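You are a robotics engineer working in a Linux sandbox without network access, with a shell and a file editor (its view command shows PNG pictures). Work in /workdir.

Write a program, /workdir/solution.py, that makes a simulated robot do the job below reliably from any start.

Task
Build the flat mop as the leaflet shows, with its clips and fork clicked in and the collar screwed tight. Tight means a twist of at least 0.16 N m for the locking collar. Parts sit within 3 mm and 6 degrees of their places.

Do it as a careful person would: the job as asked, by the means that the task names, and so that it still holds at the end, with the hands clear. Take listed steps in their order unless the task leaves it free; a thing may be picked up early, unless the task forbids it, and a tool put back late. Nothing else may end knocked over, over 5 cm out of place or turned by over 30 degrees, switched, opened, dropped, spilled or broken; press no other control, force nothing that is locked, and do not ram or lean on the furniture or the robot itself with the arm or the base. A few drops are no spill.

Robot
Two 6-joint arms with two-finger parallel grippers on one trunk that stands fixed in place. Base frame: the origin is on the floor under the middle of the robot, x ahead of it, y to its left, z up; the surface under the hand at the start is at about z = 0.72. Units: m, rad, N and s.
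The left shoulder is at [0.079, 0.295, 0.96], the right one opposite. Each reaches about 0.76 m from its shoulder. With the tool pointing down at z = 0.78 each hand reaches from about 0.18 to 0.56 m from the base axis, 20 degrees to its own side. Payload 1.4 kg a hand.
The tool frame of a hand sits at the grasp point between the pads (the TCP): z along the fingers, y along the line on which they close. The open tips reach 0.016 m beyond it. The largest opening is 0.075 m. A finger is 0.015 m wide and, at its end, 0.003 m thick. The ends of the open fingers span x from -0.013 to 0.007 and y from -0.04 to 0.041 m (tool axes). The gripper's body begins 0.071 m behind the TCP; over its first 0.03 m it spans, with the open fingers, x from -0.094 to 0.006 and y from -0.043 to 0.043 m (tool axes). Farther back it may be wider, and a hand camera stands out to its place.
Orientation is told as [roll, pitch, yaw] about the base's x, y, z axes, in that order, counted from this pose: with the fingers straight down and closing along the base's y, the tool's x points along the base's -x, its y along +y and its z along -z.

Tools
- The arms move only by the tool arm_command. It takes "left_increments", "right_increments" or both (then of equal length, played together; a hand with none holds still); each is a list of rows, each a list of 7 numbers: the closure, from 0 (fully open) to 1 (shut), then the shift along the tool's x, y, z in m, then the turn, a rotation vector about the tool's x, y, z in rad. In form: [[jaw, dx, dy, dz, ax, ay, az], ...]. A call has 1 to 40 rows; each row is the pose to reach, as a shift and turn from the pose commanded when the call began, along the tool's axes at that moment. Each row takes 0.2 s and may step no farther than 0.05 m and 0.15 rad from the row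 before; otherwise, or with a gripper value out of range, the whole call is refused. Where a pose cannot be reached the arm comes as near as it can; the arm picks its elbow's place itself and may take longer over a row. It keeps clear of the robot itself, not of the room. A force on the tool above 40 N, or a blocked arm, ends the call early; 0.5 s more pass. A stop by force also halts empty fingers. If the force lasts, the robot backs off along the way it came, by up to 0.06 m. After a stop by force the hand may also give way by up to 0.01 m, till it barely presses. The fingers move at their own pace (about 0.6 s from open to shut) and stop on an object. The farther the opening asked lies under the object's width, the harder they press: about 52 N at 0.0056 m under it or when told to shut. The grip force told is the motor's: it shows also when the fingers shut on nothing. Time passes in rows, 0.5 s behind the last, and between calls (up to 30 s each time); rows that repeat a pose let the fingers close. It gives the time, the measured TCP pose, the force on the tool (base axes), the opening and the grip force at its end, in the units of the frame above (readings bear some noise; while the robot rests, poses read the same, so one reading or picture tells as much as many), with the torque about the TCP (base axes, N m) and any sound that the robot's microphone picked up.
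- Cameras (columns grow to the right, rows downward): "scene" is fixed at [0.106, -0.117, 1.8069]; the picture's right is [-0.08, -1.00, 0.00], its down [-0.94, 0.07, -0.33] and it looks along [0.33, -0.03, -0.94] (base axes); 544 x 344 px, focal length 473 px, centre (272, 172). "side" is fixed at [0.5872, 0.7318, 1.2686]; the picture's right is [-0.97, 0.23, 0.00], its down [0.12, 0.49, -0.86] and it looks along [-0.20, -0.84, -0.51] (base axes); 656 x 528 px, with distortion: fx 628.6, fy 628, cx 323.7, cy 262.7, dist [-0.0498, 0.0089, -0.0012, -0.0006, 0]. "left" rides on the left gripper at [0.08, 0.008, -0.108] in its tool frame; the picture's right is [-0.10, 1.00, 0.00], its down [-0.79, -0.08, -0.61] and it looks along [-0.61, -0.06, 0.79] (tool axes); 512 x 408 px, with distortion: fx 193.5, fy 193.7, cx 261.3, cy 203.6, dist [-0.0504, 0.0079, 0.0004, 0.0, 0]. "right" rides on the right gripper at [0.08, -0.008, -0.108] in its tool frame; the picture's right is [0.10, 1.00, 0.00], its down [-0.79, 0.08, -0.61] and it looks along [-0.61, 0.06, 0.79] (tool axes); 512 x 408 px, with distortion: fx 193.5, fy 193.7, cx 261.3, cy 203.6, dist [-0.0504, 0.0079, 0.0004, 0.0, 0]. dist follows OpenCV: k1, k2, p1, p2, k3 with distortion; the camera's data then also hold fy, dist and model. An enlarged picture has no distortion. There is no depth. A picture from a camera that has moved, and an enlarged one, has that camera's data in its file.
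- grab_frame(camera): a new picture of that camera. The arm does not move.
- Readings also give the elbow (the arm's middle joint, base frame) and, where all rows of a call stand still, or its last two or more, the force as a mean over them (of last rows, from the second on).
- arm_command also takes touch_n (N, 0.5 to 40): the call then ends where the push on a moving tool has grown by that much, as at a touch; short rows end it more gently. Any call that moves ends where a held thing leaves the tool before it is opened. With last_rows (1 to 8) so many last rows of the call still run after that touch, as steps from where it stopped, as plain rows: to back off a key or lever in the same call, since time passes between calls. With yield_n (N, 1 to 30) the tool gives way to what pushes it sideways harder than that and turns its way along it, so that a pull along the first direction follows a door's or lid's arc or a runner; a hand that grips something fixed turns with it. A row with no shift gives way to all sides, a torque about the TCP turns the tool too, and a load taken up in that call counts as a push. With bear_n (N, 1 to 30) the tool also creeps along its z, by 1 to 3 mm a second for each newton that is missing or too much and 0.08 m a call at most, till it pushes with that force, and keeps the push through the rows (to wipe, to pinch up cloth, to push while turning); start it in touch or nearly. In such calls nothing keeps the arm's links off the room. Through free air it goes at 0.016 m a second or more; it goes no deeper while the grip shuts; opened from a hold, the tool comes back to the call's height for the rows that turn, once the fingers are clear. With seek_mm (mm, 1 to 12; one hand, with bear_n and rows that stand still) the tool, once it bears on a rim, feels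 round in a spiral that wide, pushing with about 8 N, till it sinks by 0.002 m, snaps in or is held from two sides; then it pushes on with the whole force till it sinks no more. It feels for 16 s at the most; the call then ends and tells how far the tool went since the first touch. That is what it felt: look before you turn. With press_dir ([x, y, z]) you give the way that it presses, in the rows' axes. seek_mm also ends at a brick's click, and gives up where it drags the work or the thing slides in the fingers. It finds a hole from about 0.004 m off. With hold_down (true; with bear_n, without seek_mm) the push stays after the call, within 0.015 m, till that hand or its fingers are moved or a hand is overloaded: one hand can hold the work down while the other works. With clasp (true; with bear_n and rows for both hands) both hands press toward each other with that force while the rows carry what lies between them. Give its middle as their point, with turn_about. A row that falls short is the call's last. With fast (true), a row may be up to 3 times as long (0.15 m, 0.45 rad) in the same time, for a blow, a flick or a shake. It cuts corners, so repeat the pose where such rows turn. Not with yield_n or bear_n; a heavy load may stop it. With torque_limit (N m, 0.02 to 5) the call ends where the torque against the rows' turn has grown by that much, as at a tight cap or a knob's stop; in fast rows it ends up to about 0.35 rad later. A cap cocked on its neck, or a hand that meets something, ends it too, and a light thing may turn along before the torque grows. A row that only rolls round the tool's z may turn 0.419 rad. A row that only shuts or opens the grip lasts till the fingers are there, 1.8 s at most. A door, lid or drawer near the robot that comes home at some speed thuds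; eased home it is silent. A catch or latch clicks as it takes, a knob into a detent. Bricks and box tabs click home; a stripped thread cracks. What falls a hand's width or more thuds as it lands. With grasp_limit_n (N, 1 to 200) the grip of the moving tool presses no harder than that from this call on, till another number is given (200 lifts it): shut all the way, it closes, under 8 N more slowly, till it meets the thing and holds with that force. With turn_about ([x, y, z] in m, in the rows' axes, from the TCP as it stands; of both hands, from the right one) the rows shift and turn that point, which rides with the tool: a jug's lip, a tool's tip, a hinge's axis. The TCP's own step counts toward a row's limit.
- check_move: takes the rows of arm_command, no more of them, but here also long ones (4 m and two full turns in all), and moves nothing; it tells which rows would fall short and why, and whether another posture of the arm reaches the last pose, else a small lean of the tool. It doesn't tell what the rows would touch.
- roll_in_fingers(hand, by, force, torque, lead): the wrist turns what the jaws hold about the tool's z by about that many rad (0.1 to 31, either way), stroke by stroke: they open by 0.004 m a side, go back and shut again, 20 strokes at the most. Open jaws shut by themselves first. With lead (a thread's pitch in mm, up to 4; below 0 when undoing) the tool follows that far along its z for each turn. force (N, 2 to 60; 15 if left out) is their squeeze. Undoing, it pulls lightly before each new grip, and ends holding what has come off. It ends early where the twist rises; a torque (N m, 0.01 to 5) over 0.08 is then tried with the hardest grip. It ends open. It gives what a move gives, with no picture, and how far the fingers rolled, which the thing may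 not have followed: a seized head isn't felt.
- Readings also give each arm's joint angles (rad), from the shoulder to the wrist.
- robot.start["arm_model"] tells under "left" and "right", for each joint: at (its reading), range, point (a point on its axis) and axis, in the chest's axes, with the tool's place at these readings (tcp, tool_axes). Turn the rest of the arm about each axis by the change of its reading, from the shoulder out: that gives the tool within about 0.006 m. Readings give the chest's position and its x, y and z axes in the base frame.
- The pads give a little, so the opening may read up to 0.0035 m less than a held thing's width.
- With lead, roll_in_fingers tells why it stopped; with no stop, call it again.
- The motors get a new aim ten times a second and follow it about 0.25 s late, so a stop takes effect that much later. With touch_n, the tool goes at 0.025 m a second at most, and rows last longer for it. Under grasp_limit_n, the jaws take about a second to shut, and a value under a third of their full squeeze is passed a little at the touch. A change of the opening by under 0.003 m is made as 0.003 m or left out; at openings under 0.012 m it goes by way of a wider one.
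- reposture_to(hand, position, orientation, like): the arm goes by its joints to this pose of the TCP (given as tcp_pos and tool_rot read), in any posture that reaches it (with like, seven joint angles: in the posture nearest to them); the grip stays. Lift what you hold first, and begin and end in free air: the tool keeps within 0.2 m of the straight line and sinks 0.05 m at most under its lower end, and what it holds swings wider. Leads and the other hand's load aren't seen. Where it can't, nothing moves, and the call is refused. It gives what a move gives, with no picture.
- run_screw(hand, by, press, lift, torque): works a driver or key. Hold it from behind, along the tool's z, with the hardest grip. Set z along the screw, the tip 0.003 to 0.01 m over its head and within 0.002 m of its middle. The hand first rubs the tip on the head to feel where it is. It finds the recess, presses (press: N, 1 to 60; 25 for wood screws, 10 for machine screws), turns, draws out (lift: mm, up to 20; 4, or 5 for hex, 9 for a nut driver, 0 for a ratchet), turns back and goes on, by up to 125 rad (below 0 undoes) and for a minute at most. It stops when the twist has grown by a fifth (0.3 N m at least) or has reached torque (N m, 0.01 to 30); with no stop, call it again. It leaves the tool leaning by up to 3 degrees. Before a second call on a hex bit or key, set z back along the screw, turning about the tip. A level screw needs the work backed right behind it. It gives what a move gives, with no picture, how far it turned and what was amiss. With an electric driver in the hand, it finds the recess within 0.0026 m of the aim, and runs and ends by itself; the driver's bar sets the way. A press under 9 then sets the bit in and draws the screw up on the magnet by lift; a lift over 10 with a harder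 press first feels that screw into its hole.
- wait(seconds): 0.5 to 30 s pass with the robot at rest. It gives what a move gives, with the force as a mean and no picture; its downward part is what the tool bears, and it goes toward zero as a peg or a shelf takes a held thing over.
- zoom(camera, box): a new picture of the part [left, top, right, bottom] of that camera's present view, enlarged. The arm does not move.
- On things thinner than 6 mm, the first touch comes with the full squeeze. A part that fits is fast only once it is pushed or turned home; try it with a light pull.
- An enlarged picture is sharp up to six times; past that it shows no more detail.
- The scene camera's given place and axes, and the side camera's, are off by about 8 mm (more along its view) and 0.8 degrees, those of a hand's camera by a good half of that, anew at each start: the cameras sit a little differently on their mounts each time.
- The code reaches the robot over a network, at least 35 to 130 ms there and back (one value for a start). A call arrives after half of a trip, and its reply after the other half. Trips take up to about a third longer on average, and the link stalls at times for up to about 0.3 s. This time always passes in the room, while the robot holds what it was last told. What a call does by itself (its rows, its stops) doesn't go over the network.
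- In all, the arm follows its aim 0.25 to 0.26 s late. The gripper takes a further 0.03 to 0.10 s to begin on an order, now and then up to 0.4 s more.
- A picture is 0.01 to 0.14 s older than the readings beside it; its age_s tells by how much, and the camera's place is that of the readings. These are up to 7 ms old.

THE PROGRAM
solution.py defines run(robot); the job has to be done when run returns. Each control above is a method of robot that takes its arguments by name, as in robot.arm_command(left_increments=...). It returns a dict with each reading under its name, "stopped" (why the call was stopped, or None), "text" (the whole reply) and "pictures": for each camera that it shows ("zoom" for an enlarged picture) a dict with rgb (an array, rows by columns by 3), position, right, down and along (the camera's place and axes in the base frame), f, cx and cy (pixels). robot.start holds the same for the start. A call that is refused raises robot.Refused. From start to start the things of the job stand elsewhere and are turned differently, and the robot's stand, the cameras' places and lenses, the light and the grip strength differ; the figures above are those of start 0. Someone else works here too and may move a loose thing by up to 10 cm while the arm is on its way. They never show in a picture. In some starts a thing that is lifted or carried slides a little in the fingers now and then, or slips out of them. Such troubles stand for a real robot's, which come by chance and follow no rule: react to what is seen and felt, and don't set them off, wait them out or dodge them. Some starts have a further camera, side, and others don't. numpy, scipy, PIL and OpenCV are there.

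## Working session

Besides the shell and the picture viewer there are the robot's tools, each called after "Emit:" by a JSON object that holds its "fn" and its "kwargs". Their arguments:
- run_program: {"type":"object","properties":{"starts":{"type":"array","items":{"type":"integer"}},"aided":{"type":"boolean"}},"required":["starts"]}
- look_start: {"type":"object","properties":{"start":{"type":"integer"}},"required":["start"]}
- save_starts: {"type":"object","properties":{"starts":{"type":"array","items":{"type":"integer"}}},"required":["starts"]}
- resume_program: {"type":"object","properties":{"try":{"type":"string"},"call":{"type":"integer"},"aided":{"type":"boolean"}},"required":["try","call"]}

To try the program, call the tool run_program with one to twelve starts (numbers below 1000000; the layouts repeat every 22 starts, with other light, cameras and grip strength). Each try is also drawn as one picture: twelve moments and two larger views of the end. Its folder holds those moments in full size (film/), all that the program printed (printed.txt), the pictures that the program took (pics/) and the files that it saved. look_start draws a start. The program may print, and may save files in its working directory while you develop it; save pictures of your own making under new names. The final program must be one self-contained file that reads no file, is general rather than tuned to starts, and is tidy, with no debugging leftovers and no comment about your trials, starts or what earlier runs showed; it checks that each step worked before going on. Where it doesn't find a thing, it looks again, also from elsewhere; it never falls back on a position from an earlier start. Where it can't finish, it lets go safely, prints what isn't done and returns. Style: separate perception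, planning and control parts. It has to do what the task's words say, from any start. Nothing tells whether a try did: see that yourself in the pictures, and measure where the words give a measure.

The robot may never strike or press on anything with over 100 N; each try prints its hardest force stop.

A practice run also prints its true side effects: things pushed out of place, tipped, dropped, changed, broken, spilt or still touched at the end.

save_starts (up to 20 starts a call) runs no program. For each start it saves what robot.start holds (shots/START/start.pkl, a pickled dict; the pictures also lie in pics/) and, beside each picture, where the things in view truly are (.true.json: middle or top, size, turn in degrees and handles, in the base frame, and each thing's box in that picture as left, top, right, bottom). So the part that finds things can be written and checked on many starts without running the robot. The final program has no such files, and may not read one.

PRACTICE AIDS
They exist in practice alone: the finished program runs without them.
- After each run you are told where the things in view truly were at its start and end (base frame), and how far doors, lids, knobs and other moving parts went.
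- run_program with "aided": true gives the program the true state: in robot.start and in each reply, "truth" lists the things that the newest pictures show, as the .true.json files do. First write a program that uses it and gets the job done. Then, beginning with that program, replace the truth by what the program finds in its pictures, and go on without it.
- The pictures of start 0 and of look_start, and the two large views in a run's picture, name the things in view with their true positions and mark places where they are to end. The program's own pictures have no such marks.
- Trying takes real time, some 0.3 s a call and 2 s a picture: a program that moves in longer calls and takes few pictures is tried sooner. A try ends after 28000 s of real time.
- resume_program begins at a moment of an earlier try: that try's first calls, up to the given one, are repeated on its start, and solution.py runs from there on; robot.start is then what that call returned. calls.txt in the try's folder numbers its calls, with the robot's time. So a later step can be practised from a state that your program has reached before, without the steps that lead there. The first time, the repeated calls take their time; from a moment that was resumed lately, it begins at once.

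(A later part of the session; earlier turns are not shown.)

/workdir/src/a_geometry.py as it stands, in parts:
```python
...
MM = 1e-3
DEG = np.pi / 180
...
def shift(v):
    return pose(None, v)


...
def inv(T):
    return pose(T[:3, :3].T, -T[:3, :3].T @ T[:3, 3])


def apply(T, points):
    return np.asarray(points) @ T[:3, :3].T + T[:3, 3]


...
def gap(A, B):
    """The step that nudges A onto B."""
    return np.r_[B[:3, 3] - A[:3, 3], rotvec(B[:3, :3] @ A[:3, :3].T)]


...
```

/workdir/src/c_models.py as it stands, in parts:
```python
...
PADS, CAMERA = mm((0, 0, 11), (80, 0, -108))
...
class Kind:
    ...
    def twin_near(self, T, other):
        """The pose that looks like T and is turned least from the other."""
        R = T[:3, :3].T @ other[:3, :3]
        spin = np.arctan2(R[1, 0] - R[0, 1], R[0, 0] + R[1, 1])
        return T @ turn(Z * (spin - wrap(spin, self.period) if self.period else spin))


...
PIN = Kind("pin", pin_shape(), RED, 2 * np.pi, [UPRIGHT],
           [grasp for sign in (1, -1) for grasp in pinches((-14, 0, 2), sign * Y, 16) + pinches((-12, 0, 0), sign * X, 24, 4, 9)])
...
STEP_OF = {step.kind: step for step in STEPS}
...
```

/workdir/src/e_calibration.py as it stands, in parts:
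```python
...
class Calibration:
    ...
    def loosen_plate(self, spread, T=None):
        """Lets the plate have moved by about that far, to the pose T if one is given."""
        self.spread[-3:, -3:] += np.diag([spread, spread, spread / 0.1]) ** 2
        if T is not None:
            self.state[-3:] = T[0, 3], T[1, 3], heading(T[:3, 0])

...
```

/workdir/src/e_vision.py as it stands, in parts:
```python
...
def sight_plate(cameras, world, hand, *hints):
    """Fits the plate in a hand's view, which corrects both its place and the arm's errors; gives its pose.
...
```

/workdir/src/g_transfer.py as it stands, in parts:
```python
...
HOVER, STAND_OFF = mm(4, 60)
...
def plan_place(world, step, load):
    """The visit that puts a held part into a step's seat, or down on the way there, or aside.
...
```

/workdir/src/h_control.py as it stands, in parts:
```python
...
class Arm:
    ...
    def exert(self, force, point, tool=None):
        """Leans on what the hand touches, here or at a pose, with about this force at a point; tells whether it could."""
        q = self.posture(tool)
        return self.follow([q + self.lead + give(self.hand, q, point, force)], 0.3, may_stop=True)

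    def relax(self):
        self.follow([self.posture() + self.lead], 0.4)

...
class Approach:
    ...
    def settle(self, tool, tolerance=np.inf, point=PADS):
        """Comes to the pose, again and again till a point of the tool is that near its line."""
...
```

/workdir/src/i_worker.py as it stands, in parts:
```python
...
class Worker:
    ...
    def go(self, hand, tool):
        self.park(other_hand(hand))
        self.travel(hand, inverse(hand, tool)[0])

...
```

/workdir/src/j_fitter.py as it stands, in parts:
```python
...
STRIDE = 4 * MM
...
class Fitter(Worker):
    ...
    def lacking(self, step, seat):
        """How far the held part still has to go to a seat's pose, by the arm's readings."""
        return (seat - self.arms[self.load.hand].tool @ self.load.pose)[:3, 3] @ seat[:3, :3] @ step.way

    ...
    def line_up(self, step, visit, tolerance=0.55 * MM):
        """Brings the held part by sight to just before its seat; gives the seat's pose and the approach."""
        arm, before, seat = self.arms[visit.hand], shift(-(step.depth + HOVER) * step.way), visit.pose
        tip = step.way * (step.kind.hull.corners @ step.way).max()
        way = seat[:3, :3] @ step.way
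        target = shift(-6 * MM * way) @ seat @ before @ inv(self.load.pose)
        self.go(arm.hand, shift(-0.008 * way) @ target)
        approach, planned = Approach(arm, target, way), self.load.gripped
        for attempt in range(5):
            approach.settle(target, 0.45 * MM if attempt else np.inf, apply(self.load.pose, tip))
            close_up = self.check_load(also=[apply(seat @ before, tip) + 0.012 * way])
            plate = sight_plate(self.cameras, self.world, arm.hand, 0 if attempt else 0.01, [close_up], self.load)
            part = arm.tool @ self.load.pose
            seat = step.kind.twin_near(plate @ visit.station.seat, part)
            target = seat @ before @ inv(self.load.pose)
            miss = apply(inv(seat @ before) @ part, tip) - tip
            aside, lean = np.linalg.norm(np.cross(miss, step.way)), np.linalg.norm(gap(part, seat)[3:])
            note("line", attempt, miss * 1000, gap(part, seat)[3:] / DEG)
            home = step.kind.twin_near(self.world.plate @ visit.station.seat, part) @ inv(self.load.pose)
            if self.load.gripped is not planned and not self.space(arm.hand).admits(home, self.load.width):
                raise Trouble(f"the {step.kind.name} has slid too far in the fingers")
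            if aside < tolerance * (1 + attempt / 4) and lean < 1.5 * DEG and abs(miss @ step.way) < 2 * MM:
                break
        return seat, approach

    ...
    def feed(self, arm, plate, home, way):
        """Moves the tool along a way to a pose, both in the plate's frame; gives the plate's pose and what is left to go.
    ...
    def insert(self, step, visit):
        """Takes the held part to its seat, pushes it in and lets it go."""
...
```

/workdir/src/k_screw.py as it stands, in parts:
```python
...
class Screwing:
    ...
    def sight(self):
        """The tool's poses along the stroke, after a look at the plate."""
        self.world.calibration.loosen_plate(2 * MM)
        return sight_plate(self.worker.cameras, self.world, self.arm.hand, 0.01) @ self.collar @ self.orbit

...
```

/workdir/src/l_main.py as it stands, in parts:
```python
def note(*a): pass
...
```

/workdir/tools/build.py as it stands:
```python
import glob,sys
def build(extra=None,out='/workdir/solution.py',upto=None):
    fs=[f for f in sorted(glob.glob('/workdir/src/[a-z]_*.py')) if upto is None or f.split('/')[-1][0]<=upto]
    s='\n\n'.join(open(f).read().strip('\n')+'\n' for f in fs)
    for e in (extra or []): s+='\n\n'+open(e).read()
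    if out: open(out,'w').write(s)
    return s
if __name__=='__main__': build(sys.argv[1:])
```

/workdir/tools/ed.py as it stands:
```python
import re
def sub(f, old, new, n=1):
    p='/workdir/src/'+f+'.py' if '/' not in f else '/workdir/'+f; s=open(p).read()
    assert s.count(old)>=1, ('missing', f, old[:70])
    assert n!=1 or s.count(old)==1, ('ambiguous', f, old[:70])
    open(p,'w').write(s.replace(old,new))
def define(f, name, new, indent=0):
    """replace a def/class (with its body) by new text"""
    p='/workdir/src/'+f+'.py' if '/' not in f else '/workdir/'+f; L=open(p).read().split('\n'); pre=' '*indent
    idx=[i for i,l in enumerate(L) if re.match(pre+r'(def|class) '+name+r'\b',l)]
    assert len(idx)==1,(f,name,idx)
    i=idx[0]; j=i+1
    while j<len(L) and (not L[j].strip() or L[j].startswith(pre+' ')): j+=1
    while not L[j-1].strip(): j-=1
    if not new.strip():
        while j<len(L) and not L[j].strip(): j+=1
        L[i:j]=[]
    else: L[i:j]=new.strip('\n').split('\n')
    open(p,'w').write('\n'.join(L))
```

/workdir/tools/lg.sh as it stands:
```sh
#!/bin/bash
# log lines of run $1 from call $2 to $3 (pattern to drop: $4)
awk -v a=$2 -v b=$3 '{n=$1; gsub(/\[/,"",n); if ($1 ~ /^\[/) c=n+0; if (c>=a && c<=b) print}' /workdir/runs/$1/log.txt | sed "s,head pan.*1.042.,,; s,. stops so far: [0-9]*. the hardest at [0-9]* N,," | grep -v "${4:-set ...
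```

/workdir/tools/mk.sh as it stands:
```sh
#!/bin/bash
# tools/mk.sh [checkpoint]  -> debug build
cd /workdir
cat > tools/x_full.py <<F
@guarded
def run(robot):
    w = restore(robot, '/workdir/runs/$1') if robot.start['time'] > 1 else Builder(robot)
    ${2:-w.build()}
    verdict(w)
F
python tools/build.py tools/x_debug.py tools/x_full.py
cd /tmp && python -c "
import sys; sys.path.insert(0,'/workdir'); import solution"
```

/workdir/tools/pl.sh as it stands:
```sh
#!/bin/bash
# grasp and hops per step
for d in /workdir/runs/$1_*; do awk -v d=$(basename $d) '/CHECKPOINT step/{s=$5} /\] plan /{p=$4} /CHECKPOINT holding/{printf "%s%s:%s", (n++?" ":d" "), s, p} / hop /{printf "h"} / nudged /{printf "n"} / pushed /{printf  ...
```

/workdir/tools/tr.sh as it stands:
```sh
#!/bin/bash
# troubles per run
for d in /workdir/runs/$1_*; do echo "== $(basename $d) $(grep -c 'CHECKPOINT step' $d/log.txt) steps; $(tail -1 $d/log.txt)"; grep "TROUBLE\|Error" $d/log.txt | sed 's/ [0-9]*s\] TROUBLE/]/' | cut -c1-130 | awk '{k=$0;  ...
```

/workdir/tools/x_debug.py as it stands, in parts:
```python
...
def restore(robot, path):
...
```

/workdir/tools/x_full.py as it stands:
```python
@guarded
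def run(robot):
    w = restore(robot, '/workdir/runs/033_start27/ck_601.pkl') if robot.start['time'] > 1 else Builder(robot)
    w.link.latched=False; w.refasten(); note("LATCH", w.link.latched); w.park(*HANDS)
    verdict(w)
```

```bash
cd /workdir; tools/lg.sh 045_start27 0 9999 | tail -30
```

```text
[608] lead [-14.91 -24.66 2.81 -13.84 -30.7 -9.59] run [1. -1. -1. 1. 1. 1.] q [0.62 0.6 1.68 0.86 0.02 -1.71] [4.86 2.5 7.14]
[609] plate 0.84 0.88 n191 err [1.1 -2. 0.2] true [0.408, -0.109, 0.729] yaw -168.0 tilt 0 yaw 11.5
[609] fused [0.04 0. -0.13] [-0.07 -0.08 0.01] of [2.32 0.29 -0.27]
[610] lead [-15.28 -24.5 2.71 -12.5 -29.73 -10.55] run [1. -1. -1. 1. 1. 1.] q [0.62 0.61 1.73 0.81 0.02 -1.7] [4.97 1.83 7.44]
[613] PRESS 8 [409.46 -110.74 780.61] [0.2 -0.4 -8.7] False
[614] PRESS 16 [409.02 -111.37 779.5] [1.7 -1.3 -15.6] False
[615] PRESS 22 [408.08 -111.91 778.39] [0.3 -1.4 -21.8] False
[616] PRESS 28 [405.59 -113.32 775.18] [1.9 -0.7 -27.6] False
[617] PRESS 34 [404.44 -114.28 772.57] [0.6 -1.6 -32.3] False
[625] lead [-19.27 -20.47 -0.59 -5.13 -32.67 -11.59] run [1. -1. -1. 1. 1. 1.] q [0.62 0.59 1.7 0.85 0.02 -1.71] [4.35 0.51 6.16]
[626] plate 0.82 0.86 n196 err [1.9 -1.4 0.2] true [0.408, -0.109, 0.729] yaw -168.0 tilt 0 yaw 11.5
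[626] fused [0.01 -0.02 -0.15] [-0.15 -0.08 0.01] of [1.24 -0.21 -0.2]
[629] lead [-17.39 -24.53 13.09 -16.37 -32.77 -14.26] run [1. -1. -1. 1. 1. 1.] q [0.62 0.61 1.73 0.81 0.02 -1.71] [3.08 0.92 5.56]
[632] PRESS 8 [408.66 -112.24 777.27] [-1.4 -2.3 -9.6] False
[633] PRESS 16 [407.95 -112.47 776.18] [0.6 -2.3 -17.4] False
[634] PRESS 22 [406.01 -113.42 774.67] [0.7 -0.9 -23.] False
[635] PRESS 28 [403.78 -114.82 770.87] [-0.2 -2.4 -27.8] False
[636] PRESS 34 [403.28 -115.15 768.88] [2.3 -1. -35.1] False
[639] LATCH False
[642] VERDICT so [-1 1 54] y1 t0 | pi [23 0 32] y0 t23 | tu [-36 183 105] y0 t0 | cl [-95 -22 10] y0 t0 | cl [-94 24 10] y0 t0 | cl [96 23 10] y0 t0 | cl [95 -23 10] y0 t0 | f
[642] END
```

```bash
cd /workdir; tools/mk.sh; tail -6 solution.py
```

```text
@guarded
def run(robot):
    w = restore(robot, '/workdir/runs/') if robot.start['time'] > 1 else Builder(robot)
    w.build()
    verdict(w)
```

Emit:
{"fn": "run_program", "kwargs": {"starts": [15,16,17,18,19,28], "aided": true}}

```text
start 15: the program ran to its end; ended at 1698 s after 1067 calls; force stops 0; side effects: none; picture: runs/046_start15/film.png
truly, at the start (base frame, m): mop plate middle [0.336, -0.196, 0.729], turned 100.0 degrees; handle socket middle [0.271, -0.532, 0.759], turned 78.0 degrees; pivot pin middle [0.371, -0.461, 0.728], turned 5.0 degrees; handle tube middle [0.477, -0.374, 0.834], turned -86.0 degrees; cloth clip middle [0.535, -0.153, 0.73], turned -170.0 degrees; cloth clip middle [0.571, -0.287, 0.73], turned 52.0 degrees; cloth clip middle [0.496, -0.262, 0.73], turned -126.0 degrees; cloth clip middle [0.582, 0.065, 0.73], turned 173.0 degrees; swivel fork middle [0.459, -0.04, 0.736], turned -127.0 degrees; locking collar middle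 [0.401, -0.594, 0.733], turned -150.0 degrees; handle stand middle [0.477, -0.374, 0.745], turned -86.0 degrees; brown card box lid flap middle [0.533, 0.175, 0.721], turned to 0.0 degrees (shut 90.0, open 0.0); brown card box right lid wing middle [0.432, 0.271, 0.721], turned to 0.0 degrees (shut 90.0, open 0.0)
truly, at the end (base frame, m): mop plate middle [0.336, -0.196, 0.729], turned 99.0 degrees; handle socket middle [0.336, -0.196, 0.783], turned 96.0 degrees; pivot pin middle [0.338, -0.207, 0.762], turned -81.0 degrees; handle tube middle [0.336, -0.196, 0.888], turned 149.0 degrees; cloth clip middle [0.298, -0.106, 0.739], turned -68.0 degrees; cloth clip middle [0.329, -0.294, 0.739], turned -93.0 degrees; cloth clip middle [0.374, -0.286, 0.739], turned -38.0 degrees; cloth clip middle [0.344, -0.099, 0.739], turned 151.0 degrees; swivel fork middle [0.336, -0.196, 0.751], turned 99.0 degrees; locking collar middle [0.336, -0.196, 0.817], turned 140.0 degrees; brown card box right back ear middle [0.422, 0.378, 0.721], turned to 0.0 degrees (shut 90.0, open 0.0); brown card box right lid wing middle [0.432, 0.271, 0.721], turned to 0.0 degrees (shut 90.0, open 0.0); handle stand middle [0.478, -0.374, 0.745], turned -86.0 degrees; brown card box right side middle [0.422, 0.487, 0.721], turned to 0.0 degrees (shut 90.0, open 0.0); brown card box back wall middle [0.533, 0.378, 0.721], turned to -0.0 degrees (shut 90.0, open 0.0); brown card box lid middle [0.533, 0.274, 0.721], turned to 0.0 degrees (shut 90.0, open 0.0)
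truly, parts that move: brown card box lid flap turns from 90 (shut) to 0 (open) degrees: 0 at the start, 0 to 0 on the way, 0 at the end; brown card box right lid wing turns from 90 (shut) to 0 (open) degrees: 0 at the start, 0 to 0 on the way, 0 at the end; brown card box right back ear turns from 90 (shut) to 0 (open) degrees: 0 at the start, 0 to 0 on the way, 0 at the end; brown card box right side turns from 90 (shut) to 0 (open) degrees: 0 at the start, 0 to 0 on the way, 0 at the end; brown card box back wall turns from 90 (shut) to 0 (open) degrees: -0 at the start, -0 to -0 on the way, -0 at the end; brown card box lid turns from 90 (shut) to 0 (open) degrees: 0 at the start, 0 to 0 on the way, 0 at the end; brown card box right front ear turns from 90 (shut) to 0 (open) degrees: -0 at the start, -0 to -0 on the way, -0 at the end; brown card box left lid wing turns from 90 (shut) to 0 (open) degrees: 0 at the start, 0 to 0 on the way, 0 at the end

start 16: the program ran to its end; ended at 1404 s after 857 calls; force stops 0; side effects: none; picture: runs/046_start16/film.png
truly, at the start (base frame, m): mop plate middle [0.458, -0.11, 0.729], turned -90.0 degrees; handle socket middle [0.449, -0.364, 0.759], turned 6.0 degrees; pivot pin middle [0.582, 0.001, 0.728], turned -64.0 degrees; handle tube middle [0.536, -0.329, 0.834], turned -80.0 degrees; cloth clip middle [0.365, 0.102, 0.73], turned 53.0 degrees; cloth clip middle [0.417, 0.19, 0.73], turned 40.0 degrees; cloth clip middle [0.505, 0.125, 0.73], turned -10.0 degrees; cloth clip middle [0.634, -0.078, 0.73], turned -130.0 degrees; swivel fork middle [0.354, -0.129, 0.736], turned -28.0 degrees; locking collar middle [0.679, -0.343, 0.733], turned -31.0 degrees; brown card box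 lid flap middle [0.533, 0.275, 0.721], turned to 0.0 degrees (shut 90.0, open 0.0); brown card box right lid wing middle [0.432, 0.371, 0.721], turned to 0.0 degrees (shut 90.0, open 0.0); brown card box lid middle [0.533, 0.374, 0.721], turned to 0.0 degrees (shut 90.0, open 0.0); handle stand middle [0.536, -0.329, 0.745], turned -80.0 degrees; brown card box right back ear middle [0.422, 0.478, 0.721], turned to 0.0 degrees (shut 90.0, open 0.0); brown card box left lid wing middle [0.634, 0.371, 0.721], turned to 0.0 degrees (shut 90.0, open 0.0)
truly, at the end (base frame, m): mop plate middle [0.456, -0.115, 0.729], turned -90.0 degrees; handle socket middle [0.456, -0.115, 0.783], turned 87.0 degrees; pivot pin middle [0.456, -0.104, 0.762], turned 90.0 degrees; handle tube middle [0.456, -0.115, 0.888], turned -46.0 degrees; cloth clip middle [0.478, -0.21, 0.739], turned 16.0 degrees; cloth clip middle [0.432, -0.21, 0.739], turned -22.0 degrees; cloth clip middle [0.48, -0.02, 0.739], turned 123.0 degrees; cloth clip middle [0.434, -0.02, 0.739], turned -31.0 degrees; swivel fork middle [0.456, -0.115, 0.751], turned -90.0 degrees; locking collar middle [0.456, -0.115, 0.817], turned -124.0 degrees; brown card box right lid wing middle [0.432, 0.371, 0.721], turned to 0.0 degrees (shut 90.0, open 0.0); brown card box right back ear middle [0.422, 0.478, 0.721], turned to 0.0 degrees (shut 90.0, open 0.0); handle stand middle [0.536, -0.329, 0.745], turned -80.0 degrees; brown card box right side middle [0.422, 0.587, 0.721], turned to 0.0 degrees (shut 90.0, open 0.0); brown card box lid middle [0.533, 0.374, 0.721], turned to 0.0 degrees (shut 90.0, open 0.0); brown card box lid flap middle [0.533, 0.275, 0.721], turned to 0.0 degrees (shut 90.0, open 0.0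)
truly, parts that move: brown card box lid flap turns from 90 (shut) to 0 (open) degrees: 0 at the start, 0 to 0 on the way, 0 at the end; brown card box right lid wing turns from 90 (shut) to 0 (open) degrees: 0 at the start, 0 to 0 on the way, 0 at the end; brown card box lid turns from 90 (shut) to 0 (open) degrees: 0 at the start, 0 to 0 on the way, 0 at the end; brown card box right back ear turns from 90 (shut) to 0 (open) degrees: 0 at the start, 0 to 0 on the way, 0 at the end; brown card box left lid wing turns from 90 (shut) to 0 (open) degrees: 0 at the start, 0 to 0 on the way, 0 at the end; brown card box right side turns from 90 (shut) to 0 (open) degrees: 0 at the start, 0 to 0 on the way, 0 at the end; brown card box back wall turns from 90 (shut) to 0 (open) degrees: -0 at the start, -0 to -0 on the way, -0 at the end

start 17: the program ran to its end; ended at 1626 s after 938 calls; force stops 0; side effects: none; picture: runs/046_start17/film.png
truly, at the start (base frame, m): mop plate middle [0.355, -0.061, 0.729], turned -108.0 degrees; handle socket middle [0.562, -0.376, 0.759], turned 77.0 degrees; pivot pin middle [0.651, 0.089, 0.728], turned -133.0 degrees; handle tube middle [0.604, -0.179, 0.834], turned -54.0 degrees; cloth clip middle [0.515, 0.02, 0.73], turned 121.0 degrees; cloth clip middle [0.376, 0.167, 0.73], turned 158.0 degrees; cloth clip middle [0.655, 0.177, 0.73], turned 112.0 degrees; cloth clip middle [0.514, 0.22, 0.73], turned 83.0 degrees; swivel fork middle [0.446, 0.163, 0.736], turned -55.0 degrees; locking collar middle [0.333, -0.279, 0.733], turned -98.0 degrees; brown card box lid flap middle [0.533, 0.375, 0.721], turned to 0.0 degrees (shut 90.0, open 0.0); brown card box right lid wing middle [0.432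, 0.471, 0.721], turned to 0.0 degrees (shut 90.0, open 0.0); brown card box lid middle [0.533, 0.474, 0.721], turned to 0.0 degrees (shut 90.0, open 0.0); handle stand middle [0.604, -0.179, 0.745], turned -54.0 degrees
truly, at the end (base frame, m): mop plate middle [0.355, -0.062, 0.729], turned -108.0 degrees; handle socket middle [0.355, -0.063, 0.783], turned 69.0 degrees; pivot pin middle [0.358, -0.052, 0.762], turned 72.0 degrees; handle tube middle [0.355, -0.063, 0.888], turned -49.0 degrees; cloth clip middle [0.363, 0.035, 0.739], turned -71.0 degrees; cloth clip middle [0.406, 0.021, 0.739], turned -158.0 degrees; cloth clip middle [0.303, -0.146, 0.739], turned -106.0 degrees; cloth clip middle [0.347, -0.16, 0.739], turned 46.0 degrees; swivel fork middle [0.355, -0.062, 0.751], turned 72.0 degrees; locking collar middle [0.355, -0.063, 0.817], turned 152.0 degrees; brown card box right lid wing middle [0.432, 0.471, 0.721], turned to 0.0 degrees (shut 90.0, open 0.0); brown card box right back ear middle [0.422, 0.578, 0.721], turned to 0.0 degrees (shut 90.0, open 0.0); brown card box lid flap middle [0.533, 0.375, 0.721], turned to 0.0 degrees (shut 90.0, open 0.0); brown card box lid middle [0.533, 0.474, 0.721], turned to 0.0 degrees (shut 90.0, open 0.0)
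truly, parts that move: brown card box lid flap turns from 90 (shut) to 0 (open) degrees: 0 at the start, 0 to 0 on the way, 0 at the end; brown card box right lid wing turns from 90 (shut) to 0 (open) degrees: 0 at the start, 0 to 0 on the way, 0 at the end; brown card box lid turns from 90 (shut) to 0 (open) degrees: 0 at the start, 0 to 0 on the way, 0 at the end; brown card box right back ear turns from 90 (shut) to 0 (open) degrees: 0 at the start, 0 to 0 on the way, 0 at the end; brown card box left lid wing turns from 90 (shut) to 0 (open) degrees: 0 at the start, 0 to 0 on the way, 0 at the end; brown card box left back ear turns from 90 (shut) to 0 (open) degrees: 0 at the start, 0 to 0 on the way, 0 at the end; brown card box back wall turns from 90 (shut) to 0 (open) degrees: -0 at the start, -0 to -0 on the way, -0 at the end

start 18: the program ran to its end; ended at 3023 s after 2010 calls; force stops 0; side effects: none; picture: runs/046_start18/film.png
truly, at the start (base frame, m): mop plate middle [0.385, -0.1, 0.729], turned -82.0 degrees; handle socket middle [0.444, 0.133, 0.759], turned 97.0 degrees; pivot pin middle [0.337, 0.261, 0.728], turned -135.0 degrees; handle tube middle [0.523, -0.194, 0.834], turned -111.0 degrees; cloth clip middle [0.641, 0.208, 0.73], turned 152.0 degrees; cloth clip middle [0.56, 0.081, 0.73], turned -29.0 degrees; cloth clip middle [0.536, 0.243, 0.73], turned -160.0 degrees; cloth clip middle [0.37, 0.42, 0.73], turned -66.0 degrees; swivel fork middle [0.341, 0.116, 0.736], turned 115.0 degrees; locking collar middle [0.626, -0.009, 0.733], turned 86.0 degrees; handle stand middle [0.523, -0.194, 0.745], turned -111.0 degrees; brown card box lid flap middle [0.533, 0.475, 0.721], turned to 0.0 degrees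 (shut 90.0, open 0.0); brown card box right lid wing middle [0.432, 0.571, 0.721], turned to 0.0 degrees (shut 90.0, open 0.0)
truly, at the end (base frame, m): mop plate middle [0.383, -0.094, 0.729], turned -83.0 degrees; handle socket middle [0.383, -0.094, 0.783], turned 94.0 degrees; pivot pin middle [0.384, -0.105, 0.762], turned -83.0 degrees; handle tube middle [0.383, -0.094, 0.888], turned -92.0 degrees; cloth clip middle [0.348, -0.003, 0.739], turned 86.0 degrees; cloth clip middle [0.394, 0.003, 0.739], turned 96.0 degrees; cloth clip middle [0.372, -0.191, 0.739], turned -70.0 degrees; cloth clip middle [0.417, -0.185, 0.739], turned -94.0 degrees; swivel fork middle [0.383, -0.094, 0.751], turned 97.0 degrees; locking collar middle [0.383, -0.094, 0.817], turned -123.0 degrees; brown card box right lid wing middle [0.432, 0.571, 0.721], turned to 0.0 degrees (shut 90.0, open 0.0); handle stand middle [0.522, -0.194, 0.745], turned -111.0 degrees; brown card box lid flap middle [0.533, 0.475, 0.721], turned to 0.0 degrees (shut 90.0, open 0.0)
truly, parts that move: brown card box lid flap turns from 90 (shut) to 0 (open) degrees: 0 at the start, 0 to 0 on the way, 0 at the end; brown card box right lid wing turns from 90 (shut) to 0 (open) degrees: 0 at the start, 0 to 0 on the way, 0 at the end; brown card box left lid wing turns from 90 (shut) to 0 (open) degrees: 0 at the start, 0 to 0 on the way, 0 at the end; brown card box lid turns from 90 (shut) to 0 (open) degrees: 0 at the start, 0 to 0 on the way, 0 at the end; brown card box right back ear turns from 90 (shut) to 0 (open) degrees: 0 at the start, 0 to 0 on the way, 0 at the end; brown card box back wall turns from 90 (shut) to 0 (open) degrees: -0 at the start, -0 to -0 on the way, -0 at the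 end; brown card box left back ear turns from 90 (shut) to 0 (open) degrees: 0 at the start, 0 to 0 on the way, 0 at the end

start 19: the program ran to its end; ended at 1509 s after 920 calls; force stops 0; side effects: none; picture: runs/046_start19/film.png
truly, at the start (base frame, m): mop plate middle [0.382, -0.069, 0.729], turned 158.0 degrees; handle socket middle [0.653, -0.023, 0.759], turned -83.0 degrees; pivot pin middle [0.594, -0.396, 0.728], turned 161.0 degrees; handle tube middle [0.545, -0.261, 0.834], turned -61.0 degrees; cloth clip middle [0.344, 0.193, 0.73], turned 14.0 degrees; cloth clip middle [0.688, 0.231, 0.73], turned -14.0 degrees; cloth clip middle [0.588, -0.158, 0.73], turned 56.0 degrees; cloth clip middle [0.46, 0.163, 0.73], turned 111.0 degrees; swivel fork middle [0.548, 0.07, 0.736], turned 178.0 degrees; locking collar middle [0.5, -0.381, 0.733], turned -7.0 degrees; brown card box right back ear middle [0.472, 0.528, 0.721], turned to 0.0 degrees (shut 90.0, open 0.0); brown card box right lid wing middle [0.482, 0.421, 0.721], turned to 0.0 degrees (shut 90.0, open 0.0); brown card box right side middle [0.472, 0.637, 0.721], turned to 0.0 degrees (shut 90.0, open 0.0); handle stand middle [0.545, -0.261, 0.745], turned -61.0 degrees; brown card box back wall middle [0.583, 0.528, 0.721], turned to -0.0 degrees (shut 90.0, open 0.0); brown card box lid middle [0.583, 0.424, 0.721], turned to 0.0 degrees (shut 90.0, open 0.0)
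truly, at the end (base frame, m): mop plate middle [0.383, -0.07, 0.729], turned 157.0 degrees; handle socket middle [0.383, -0.07, 0.783], turned -26.0 degrees; pivot pin middle [0.394, -0.074, 0.762], turned -23.0 degrees; handle tube middle [0.383, -0.07, 0.888], turned 109.0 degrees; cloth clip middle [0.304, -0.012, 0.739], turned -67.0 degrees; cloth clip middle [0.462, -0.128, 0.739], turned 28.0 degrees; cloth clip middle [0.48, -0.085, 0.739], turned 2.0 degrees; cloth clip middle [0.287, -0.055, 0.739], turned -26.0 degrees; swivel fork middle [0.383, -0.07, 0.751], turned -23.0 degrees; locking collar middle [0.383, -0.07, 0.817], turned -50.0 degrees; brown card box right lid wing middle [0.482, 0.421, 0.721], turned to 0.0 degrees (shut 90.0, open 0.0); brown card box right back ear middle [0.472, 0.528, 0.721], turned to 0.0 degrees (shut 90.0, open 0.0); handle stand middle [0.546, -0.261, 0.745], turned -61.0 degrees
truly, parts that move: brown card box right back ear turns from 90 (shut) to 0 (open) degrees: 0 at the start, 0 to 0 on the way, 0 at the end; brown card box right lid wing turns from 90 (shut) to 0 (open) degrees: 0 at the start, 0 to 0 on the way, 0 at the end; brown card box right side turns from 90 (shut) to 0 (open) degrees: 0 at the start, 0 to 0 on the way, 0 at the end; brown card box back wall turns from 90 (shut) to 0 (open) degrees: -0 at the start, -0 to -0 on the way, -0 at the end; brown card box lid turns from 90 (shut) to 0 (open) degrees: 0 at the start, 0 to 0 on the way, 0 at the end; brown card box lid flap turns from 90 (shut) to 0 (open) degrees: 0 at the start, 0 to 0 on the way, 0 at the end; brown card box left lid wing turns from 90 (shut) to 0 (open) degrees: 0 at the start, 0 to 0 on the way, 0 at the end; brown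 card box left back ear turns from 90 (shut) to 0 (open) degrees: 0 at the start, 0 to 0 on the way, 0 at the end

start 28: the program ran to its end; ended at 1420 s after 821 calls; force stops 0; side effects: none; picture: runs/046_start28/film.png
truly, at the start (base frame, m): mop plate middle [0.381, -0.115, 0.729], turned 94.0 degrees; handle socket middle [0.628, -0.184, 0.759], turned 112.0 degrees; pivot pin middle [0.631, -0.264, 0.728], turned 134.0 degrees; handle tube middle [0.573, -0.366, 0.834], turned -100.0 degrees; cloth clip middle [0.566, 0.207, 0.73], turned 59.0 degrees; cloth clip middle [0.406, 0.22, 0.73], turned -93.0 degrees; cloth clip middle [0.542, 0.095, 0.73], turned 176.0 degrees; cloth clip middle [0.479, -0.163, 0.73], turned -109.0 degrees; swivel fork middle [0.373, 0.114, 0.736], turned 57.0 degrees; locking collar middle [0.404, -0.406, 0.733], turned 50.0 degrees; brown card box right lid wing middle [0.432, 0.371, 0.721], turned to 0.0 degrees (shut 90.0, open 0.0); brown card box lid flap middle [0.533, 0.275, 0.721], turned to 0.0 degrees (shut 90.0, open 0.0); brown card box lid middle [0.533, 0.374, 0.721], turned to 0.0 degrees (shut 90.0, open 0.0); handle stand middle [0.573, -0.366, 0.745], turned -100.0 degrees; brown card box right back ear middle [0.422, 0.478, 0.721], turned to 0.0 degrees (shut 90.0, open 0.0)
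truly, at the end (base frame, m): mop plate middle [0.46, -0.058, 0.729], turned 46.0 degrees; handle socket middle [0.469, 0.113, 0.736], turned 65.0 degrees; pivot pin middle [0.43, 0.087, 0.733], turned -120.0 degrees; handle tube middle [0.573, -0.366, 0.834], turned -100.0 degrees; cloth clip middle [0.41, -0.142, 0.739], turned -13.0 degrees; cloth clip middle [0.377, -0.11, 0.738], turned -115.0 degrees; cloth clip middle [0.542, -0.006, 0.738], turned 105.0 degrees; cloth clip middle [0.509, 0.027, 0.739], turned -131.0 degrees; swivel fork middle [0.438, 0.127, 0.736], turned 66.0 degrees; locking collar middle [0.404, -0.406, 0.733], turned 50.0 degrees; brown card box right lid wing middle [0.432, 0.371, 0.721], turned to 0.0 degrees (shut 90.0, open 0.0); brown card box right back ear middle [0.422, 0.478, 0.721], turned to 0.0 degrees (shut 90.0, open 0.0); brown card box right side middle [0.422, 0.587, 0.721], turned to 0.0 degrees (shut 90.0, open 0.0); brown card box lid middle [0.533, 0.374, 0.721], turned to 0.0 degrees (shut 90.0, open 0.0); brown card box lid flap middle [0.533, 0.275, 0.721], turned to 0.0 degrees (shut 90.0, open 0.0); handle stand middle [0.573, -0.366, 0.745], turned -100.0 degrees
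truly, parts that move: brown card box right lid wing turns from 90 (shut) to 0 (open) degrees: 0 at the start, 0 to 0 on the way, 0 at the end; brown card box lid flap turns from 90 (shut) to 0 (open) degrees: 0 at the start, 0 to 0 on the way, 0 at the end; brown card box lid turns from 90 (shut) to 0 (open) degrees: 0 at the start, 0 to 0 on the way, 0 at the end; brown card box right back ear turns from 90 (shut) to 0 (open) degrees: 0 at the start, 0 to 0 on the way, 0 at the end; brown card box right side turns from 90 (shut) to 0 (open) degrees: 0 at the start, 0 to 0 on the way, 0 at the end; brown card box back wall turns from 90 (shut) to 0 (open) degrees: -0 at the start, -0 to -0 on the way, -0 at the end; brown card box left lid wing turns from 90 (shut) to 0 (open) degrees: 0 at the start, 0 to 0 on the way, 0 at the end; brown card box left back ear turns from 90 (shut) to 0 (open) degrees: 0 at the start, 0 to 0 on the way, 0 at the end
```

```bash
cd /workdir; tools/tr.sh 046 14; tools/pl.sh 046; for d in runs/046_*; do grep VERDICT $d/log.txt | sed 's/| cl[^|]*//g' | cut -c1-220; done
```

```text
== 046_start15 11 steps; [1066 145s] END
[104] the fingers missed the clip
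[321] the socket is not where it was
[1029] the pin does not stay square in its seat
[1034] the plate is not in sight + + + + + + + +
== 046_start16 9 steps; [856 83s] END

== 046_start17 9 steps; [937 89s] END

== 046_start18 9 steps; [2009 198s] END
[980] the pin does not stay square in its seat + + + + + + + + +
== 046_start19 10 steps; [919 106s] END
[100] the fingers missed the clip
== 046_start28 18 steps; [820 374s] END
[96] the clip is not where it was
[404] the plate is not where it was +
[503] something holds up the right hand
[530] the socket is not where it was +
[565] no hand can take the socket
[582] the socket is not where it was + + + +
[767] no hand can take the socket
[818] the socket is not where it was
046_start15 0:r0T 1:r0 2:r0 3:r0 4:r0T 5:r0 6:r0 7:r-22 8:r-48TTTTTTTTTT
046_start16 0:r30 1:l-3 2:r0nhnhnn 3:r30 4:r0n 5:r0 6:r0 7:r-22 8:r-48
046_start17 0:l-14n 1:r0 2:l0 3:l-14nhnh 4:r0 5:r-7 6:l-7 7:r-47nhnhnnhnh 8:r-47
046_start18 0:l30 1:l0n 2:r-7 3:l33 4:l-37 5:l15 6:r-3 7:r-23 8:r-48TTTTTTTTTT
046_start19 0:l0T 1:l0 2:r33 3:r0 4:l-41 5:r45 6:r0 7:r-22 8:r-48
046_start28 0:r0T 1:l-3 2:l30n 3:r0 4:l-37 5:r28 6:r26TTTTTTTTTTTTT
[1066 145s] VERDICT so [ 0  0 54] y-3 t0 | pi [-11   0  33] y0 t3 | tu [  0   0 159] y0 t0 | fo [ 0  0 22] y0 t0 | co [ 0  0 88] y0 t0 latched True
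[856 83s] VERDICT so [ 0  0 54] y-3 t0 | pi [-11   0  33] y0 t2 | tu [  0   0 159] y0 t0 | fo [ 0  0 22] y0 t0 | co [ 0  0 88] y0 t0 latched True
[937 89s] VERDICT so [ 1  0 54] y-3 t0 | pi [-10   0  33] y0 t93 | tu [  1   0 159] y0 t0 | fo [ 0  0 22] y0 t0 | co [ 1  0 88] y0 t0 latched True
[2009 198s] VERDICT so [ 0  0 54] y-3 t0 | pi [11  0 33] y0 t3 | tu [  0   0 159] y0 t0 | fo [ 0  0 22] y0 t0 | co [ 0  0 88] y0 t0 latched True
[919 106s] VERDICT so [ 0  0 54] y-2 t0 | pi [-12  -1  33] y0 t3 | tu [  0   0 159] y0 t0 | fo [ 0  0 22] y0 t0 | co [ 0  0 88] y0 t0 latched True
[820 374s] VERDICT so [129 112   7] y19 t87 | pi [ 83 122   4] y13 t12 | tu [-143 -295  105] y0 t0 | fo [118 144   7] y20 t94 | co [-289 -201    4] y0 t0 latched False
```

View /workdir/runs/046_start28/film.png

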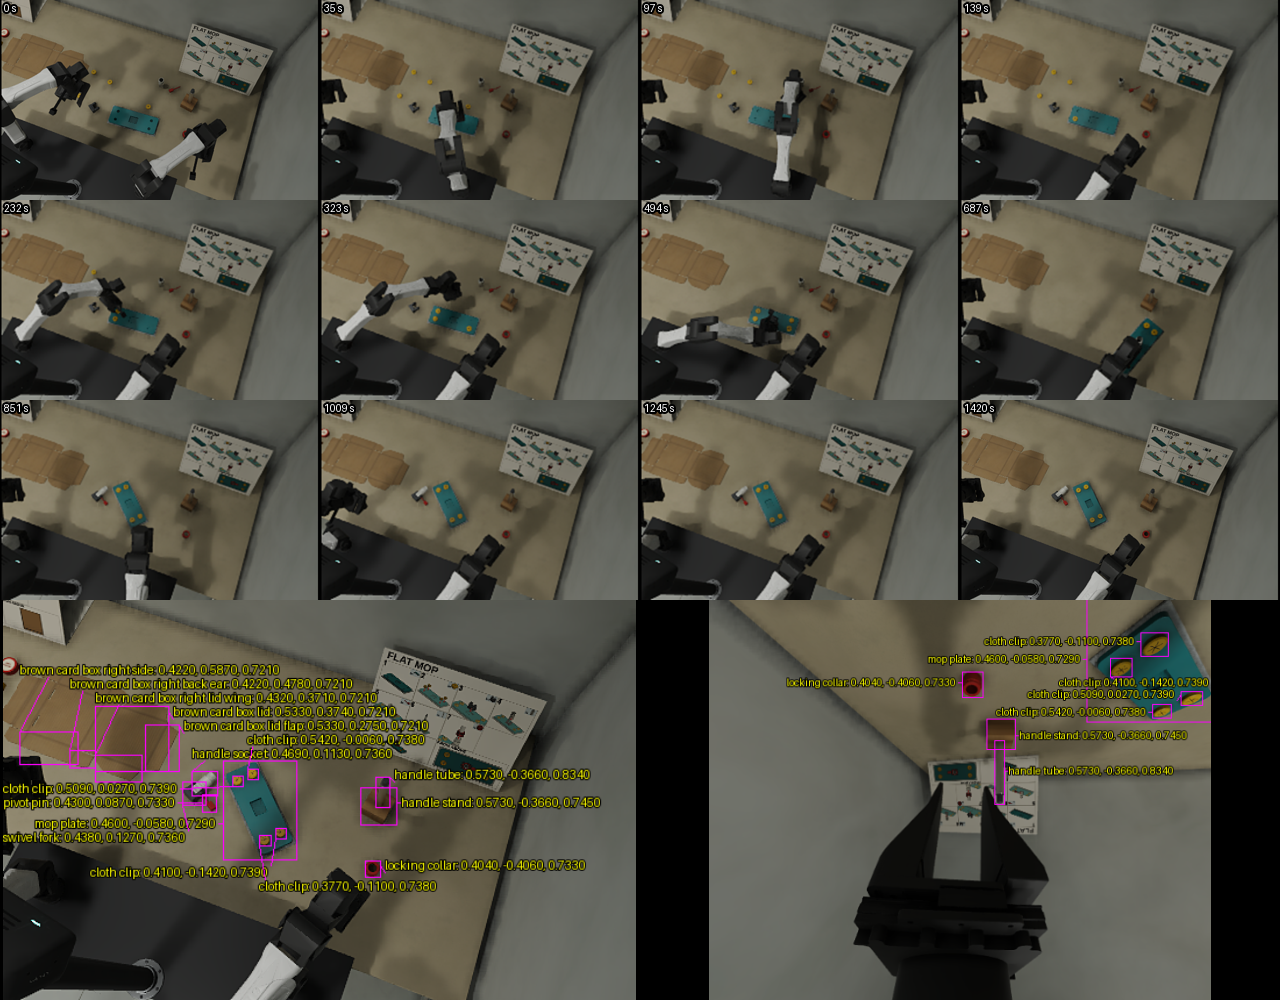

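```bash
cd /workdir; tools/lg.sh 046_start28 368 420 'settle\|lead\|cmd .*| $\|CHECKPOINT\|PRINT\|fused' 200
```

```text
[371] slid? 0.795 0.799 [-0.17 0.12 1.2] -0.285
[371] load 0.97 0.70 n71 [0.54 -0.01 0.1 0.42 -0.01 0.53] err [-3.4 1.3 -0.7] true [0.381, -0.183, 0.76] yaw -87.0 tilt 1
[372] plate 0.87 0.87 n199 err [-4. 1.1 -0.2] true [0.379, -0.116, 0.729] yaw 93.0 tilt 0 yaw 93.5
[372] line 0 [-6.17 1.54 -2.36] [0.81 -0.72 -0.12]
[376] slid? 0.815 0.825 [-1.68 0.18 3.65] -0.901
[376] load 0.99 0.71 n71 [0.5 0. 0.2 0.38 -0.04 0.43] err [-3. 1.5 -0.4] true [0.382, -0.176, 0.762] yaw -87.0 tilt 1
[377] plate 0.85 0.90 n167 err [-4.2 0.9 -0.4] true [0.379, -0.116, 0.729] yaw 93.0 tilt 0 yaw 93.6
[377] line 1 [1.03 -0.5 0.44] [-0.07 0.05 0.03]
[379] plate 0.94 0.89 n102 err [-4.3 1. -0.5] true [0.379, -0.116, 0.729] yaw 93.0 tilt 0 yaw 93.5
[379] FEED 0.000 left 44.943 slid 0.148 [-0.08 0.31 1.4] [0.52 0.19 0.01 0.11]
[381] plate 0.92 0.89 n102 err [-4.2 1. -0.2] true [0.379, -0.116, 0.729] yaw 93.0 tilt 0 yaw 93.6
[381] FEED 0 left 41.369 slid 0.093 [1.55 0.81 -0.1] [0.03 0.42 -0.08 0.]
[383] plate 0.96 0.90 n98 err [-4.2 1. -0.4] true [0.379, -0.116, 0.729] yaw 93.0 tilt 0 yaw 93.5
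[383] FEED 0.119 left 36.894 slid 0.157 [0.34 0.68 -0.2] [-0.25 0.83 -0.04 0.03]
[385] plate 0.95 0.88 n94 err [-4.1 1. -0.3] true [0.379, -0.116, 0.729] yaw 93.0 tilt 0 yaw 93.6
[385] FEED 0 left 32.933 slid 0.119 [0.31 0.08 0.3] [-0.07 0.84 -0.05 -0.06]
[387] plate 0.91 0.89 n97 err [-4.2 0.7 -0.3] true [0.379, -0.116, 0.729] yaw 93.0 tilt 0 yaw 93.5
[387] FEED 0.013 left 30.935 slid -0.096 [1.24 -1.08 -0.] [-0.12 1.18 0.18 0.06]
[389] plate 0.92 0.88 n99 err [-4.1 1.3 -0.2] true [0.379, -0.116, 0.729] yaw 93.0 tilt 0 yaw 93.4
[389] FEED 0.565 left 29.282 slid 0.422 [0.92 0.25 1.] [-0.22 1.1 0.2 0.17]
[391] plate 0.94 0.91 n95 err [-4.2 1.3 -0.1] true [0.379, -0.116, 0.729] yaw 93.0 tilt 0 yaw 93.5
[391] FEED 1.024 left 25.962 slid 0.485 [0.72 0.26 1.6] [-0.2 1.11 0.25 0.15]
[393] plate 0.93 0.90 n96 err [-4.5 2.4 -0.1] true [0.379, -0.116, 0.729] yaw 93.0 tilt 0 yaw 93.5
[393] FEED 1.183 left 24.949 slid 1.550 [1.34 -0.98 -0.] [-0.16 1.08 0.26 0.]
[395] plate 0.93 0.92 n94 err [-4.5 2. 0.] true [0.378, -0.111, 0.729] yaw 93.0 tilt 0 yaw 93.3
[395] FEED 1.662 left 23.901 slid 6.255 [1.61 0.01 2.9] [-0.54 0.99 0.15 0.53]
[397] plate 0.94 0.86 n97 err [-4.6 2.2 0.] true [0.377, -0.108, 0.729] yaw 93.0 tilt 0 yaw 93.2
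[397] FEED 1.221 left 23.711 slid 9.475 [1.01 0.04 1.5] [-0.49 0.95 0.06 0.41]
[403] slid? 0.604 0.749 [0.6 0.03 0.31] 3.012
[403] load 0.77 0.64 n71 [0.57 0.02 0.14 0.25 0.04 0.18] err [-4.1 1.4 -0.1] true [0.382, -0.181, 0.762] yaw -86.0 tilt 0
[404] plate 0.40 0.70 n164 err [-5.7 21.4 -0.3] true [0.379, -0.138, 0.729] yaw 93.0 tilt 0 yaw 93.1
[404] TROUBLE the plate is not where it was
[409] plate 0.49 0.75 n190 
[411] plate 0.07 0.00 n216 err [82.5 -35.1 -237.1] true [0.291, -0.381, 0.97] yaw -20.0 tilt 6 yaw 163.3
[419] search stand [0.86]
[419] search tube [0.21 0.15 0.13 0.12 0.06]
[419] search collar []
```

```bash
cd /workdir; python - <<'E'
import sys; sys.path.insert(0,'tools')
from ed import *
define('j_fitter','feed','''    def feed(self, arm, plate, home, way, weight=0.0):
        """Moves the tool along a way to a pose, both in the plate's frame; gives the plate's pose and what is left to go.

        The push grows while the tool lags, and the tool bears down with a weight. The light plate gives way to a
        little more, so each stride is checked by sight.
        """
        force, start, lefts = 0.0, plate, [np.inf, np.inf, (home - inv(plate) @ arm.tool)[:3, 3] @ way]
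        while 0 < lefts[-1] < lefts[-3] - STRIDE / 2 and force < 3 and np.linalg.norm(gap(start, plate)[:3]) < 0.012:
            ahead, before = plate[:3, :3] @ way, arm.tool
            arm.exert(force * ahead - weight * Z, apply(before, PADS), plate @ shift((STRIDE - lefts[-1]) * way) @ home)
            self.world.calibration.loosen_plate(3 * MM)
            with suppress(Trouble):
                plate = sight_plate(self.cameras, self.world, arm.hand, 0.012, (), self.load)
            lefts.append((home - inv(plate) @ arm.tool)[:3, 3] @ way)
            note("FEED", force, "left", lefts[-1] * 1000, "slid", gap(start, plate)[:3] @ ahead * 1000, arm.push @ plate[:3, :3], gap(home, inv(plate) @ arm.tool)[[1, 2, 4, 5]] * (1000, 1000, 1 / DEG, 1 / DEG))
            force = max(force + 1 - gap(before, arm.tool)[:3] @ ahead / STRIDE, 0)
        return plate, lefts[-1]''',4)
sub('j_fitter','''        arm, before, seat = self.arms[visit.hand], shift(-(step.depth + HOVER) * step.way), visit.pose
''','''        arm, before = self.arms[visit.hand], shift(-(step.depth + HOVER) * step.way)
        seat = step.kind.twin_near(self.world.plate @ visit.station.seat, visit.pose)
''')
E
cat > tools/x_w.py <<'E'
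@guarded
def run(robot):
    w = restore(robot, '/workdir/runs/CK')
    step = STEP_OF[PIN]; visit = plan_place(w.world, step, w.load); arm = w.arms[visit.hand]
    for weight, dz in CASES:
        seat, approach = w.line_up(step, visit)
        if dz: approach.settle(shift(dz * MM * Z) @ arm.tool, 0.5 * MM)
        on_plate = visit.station.seat; way = on_plate[:3, :3] @ step.way
        plate, home = seat @ inv(on_plate), on_plate @ shift(w.lacking(step, seat) * step.way) @ inv(seat) @ arm.tool
        p0 = plate
        plate, left0 = w.feed(arm, plate, shift(-41 * MM * way) @ home, way)
        plate, left = w.feed(arm, plate, home, way, weight)
        p1 = plate
        arm.relax()
        plate, stuck = w.feed(arm, plate, shift(-42 * MM * way) @ home, -way, weight)
        plate, stuck2 = w.feed(arm, plate, shift(-52 * MM * way) @ home, -way)
        note('CASE', weight, dz, 'first', left0 * 1000, 'left', left * 1000, 'slid', gap(p0, p1)[:3] @ p0[:3, :3] @ way * 1000, 'back', stuck * 1000, stuck2 * 1000, 'slid', gap(p1, plate)[:3] @ p0[:3, :3] @ way * 1000, w.link.latched)
        if stuck2 > 5 * MM: break
E
ls runs/046_start28/ck_3*; grep -n "CHECKPOINT holding" runs/046_start28/log.txt | tail -2; sed -n 360,368p runs/046_start28/calls.txt
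```

```text
runs/046_start28/ck_307.pkl
runs/046_start28/ck_328.pkl
runs/046_start28/ck_351.pkl
runs/046_start28/ck_366.pkl
411:[328 71s] CHECKPOINT holding
453:[366 73s] CHECKPOINT holding
360 603.5 s arm_command
361 605.5 s arm_command
362 607.2 s arm_command
363 608.6 s arm_command
364 609.5 s arm_command
365 611.3 s arm_command
366 611.3 s zoom
367 612.9 s arm_command
368 617.9 s arm_command
```

```bash
cd /workdir; sed -e 's#CK#046_start28/ck_366.pkl#; s#CASES#[(1.5, 1), (1.5, 0), (3, 0), (3, 1), (1.5, -1), (0.7, 0.5), (0, 0), (0, 1)]#' tools/x_w.py > /tmp/x.py; python tools/build.py tools/x_debug.py /tmp/x.py
```

```text
(no output)
```

Emit:
{"fn": "resume_program", "kwargs": {"try": "046_start28", "call": 365, "aided": true}}

```text
start 28: the program ran to its end; ended at 1155 s after 549 calls; force stops 0; side effects: fm pin is still touched; picture: runs/047_start28/film.png
truly, at the start (base frame, m): mop plate middle [0.381, -0.115, 0.729], turned 94.0 degrees; handle socket middle [0.628, -0.184, 0.759], turned 112.0 degrees; pivot pin middle [0.631, -0.264, 0.728], turned 134.0 degrees; handle tube middle [0.573, -0.366, 0.834], turned -100.0 degrees; cloth clip middle [0.566, 0.207, 0.73], turned 59.0 degrees; cloth clip middle [0.406, 0.22, 0.73], turned -93.0 degrees; cloth clip middle [0.542, 0.095, 0.73], turned 176.0 degrees; cloth clip middle [0.479, -0.163, 0.73], turned -109.0 degrees; swivel fork middle [0.373, 0.114, 0.736], turned 57.0 degrees; locking collar middle [0.404, -0.406, 0.733], turned 50.0 degrees; brown card box right lid wing middle [0.432, 0.371, 0.721], turned to 0.0 degrees (shut 90.0, open 0.0); brown card box lid flap middle [0.533, 0.275, 0.721], turned to 0.0 degrees (shut 90.0, open 0.0); brown card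 box lid middle [0.533, 0.374, 0.721], turned to 0.0 degrees (shut 90.0, open 0.0); handle stand middle [0.573, -0.366, 0.745], turned -100.0 degrees; brown card box right back ear middle [0.422, 0.478, 0.721], turned to 0.0 degrees (shut 90.0, open 0.0)
truly, at the end (base frame, m): mop plate middle [0.371, -0.105, 0.729], turned 91.0 degrees; handle socket middle [0.371, -0.104, 0.783], turned 92.0 degrees; pivot pin middle [0.372, -0.168, 0.76], turned -89.0 degrees; handle tube middle [0.573, -0.366, 0.834], turned -100.0 degrees; cloth clip middle [0.395, -0.199, 0.739], turned 32.0 degrees; cloth clip middle [0.349, -0.2, 0.738], turned -70.0 degrees; cloth clip middle [0.392, -0.01, 0.738], turned 150.0 degrees; cloth clip middle [0.346, -0.01, 0.739], turned -86.0 degrees; swivel fork middle [0.371, -0.105, 0.751], turned 92.0 degrees; locking collar middle [0.404, -0.406, 0.733], turned 50.0 degrees; handle stand middle [0.573, -0.366, 0.745], turned -100.0 degrees; brown card box right lid wing middle [0.432, 0.371, 0.721], turned to 0.0 degrees (shut 90.0, open 0.0); brown card box right back ear middle [0.422, 0.478, 0.721], turned to 0.0 degrees (shut 90.0, open 0.0); brown card box right side middle [0.422, 0.587, 0.721], turned to 0.0 degrees (shut 90.0, open 0.0); brown card box lid middle [0.533, 0.374, 0.721], turned to 0.0 degrees (shut 90.0, open 0.0); brown card box lid flap middle [0.533, 0.275, 0.721], turned to 0.0 degrees (shut 90.0, open 0.0)
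truly, parts that move: brown card box right lid wing turns from 90 (shut) to 0 (open) degrees: 0 at the start, 0 to 0 on the way, 0 at the end; brown card box lid flap turns from 90 (shut) to 0 (open) degrees: 0 at the start, 0 to 0 on the way, 0 at the end; brown card box lid turns from 90 (shut) to 0 (open) degrees: 0 at the start, 0 to 0 on the way, 0 at the end; brown card box right back ear turns from 90 (shut) to 0 (open) degrees: 0 at the start, 0 to 0 on the way, 0 at the end; brown card box right side turns from 90 (shut) to 0 (open) degrees: 0 at the start, 0 to 0 on the way, 0 at the end; brown card box back wall turns from 90 (shut) to 0 (open) degrees: -0 at the start, -0 to -0 on the way, -0 at the end; brown card box left lid wing turns from 90 (shut) to 0 (open) degrees: 0 at the start, 0 to 0 on the way, 0 at the end; brown card box left back ear turns from 90 (shut) to 0 (open) degrees: 0 at the start, 0 to 0 on the way, 0 at the end
```

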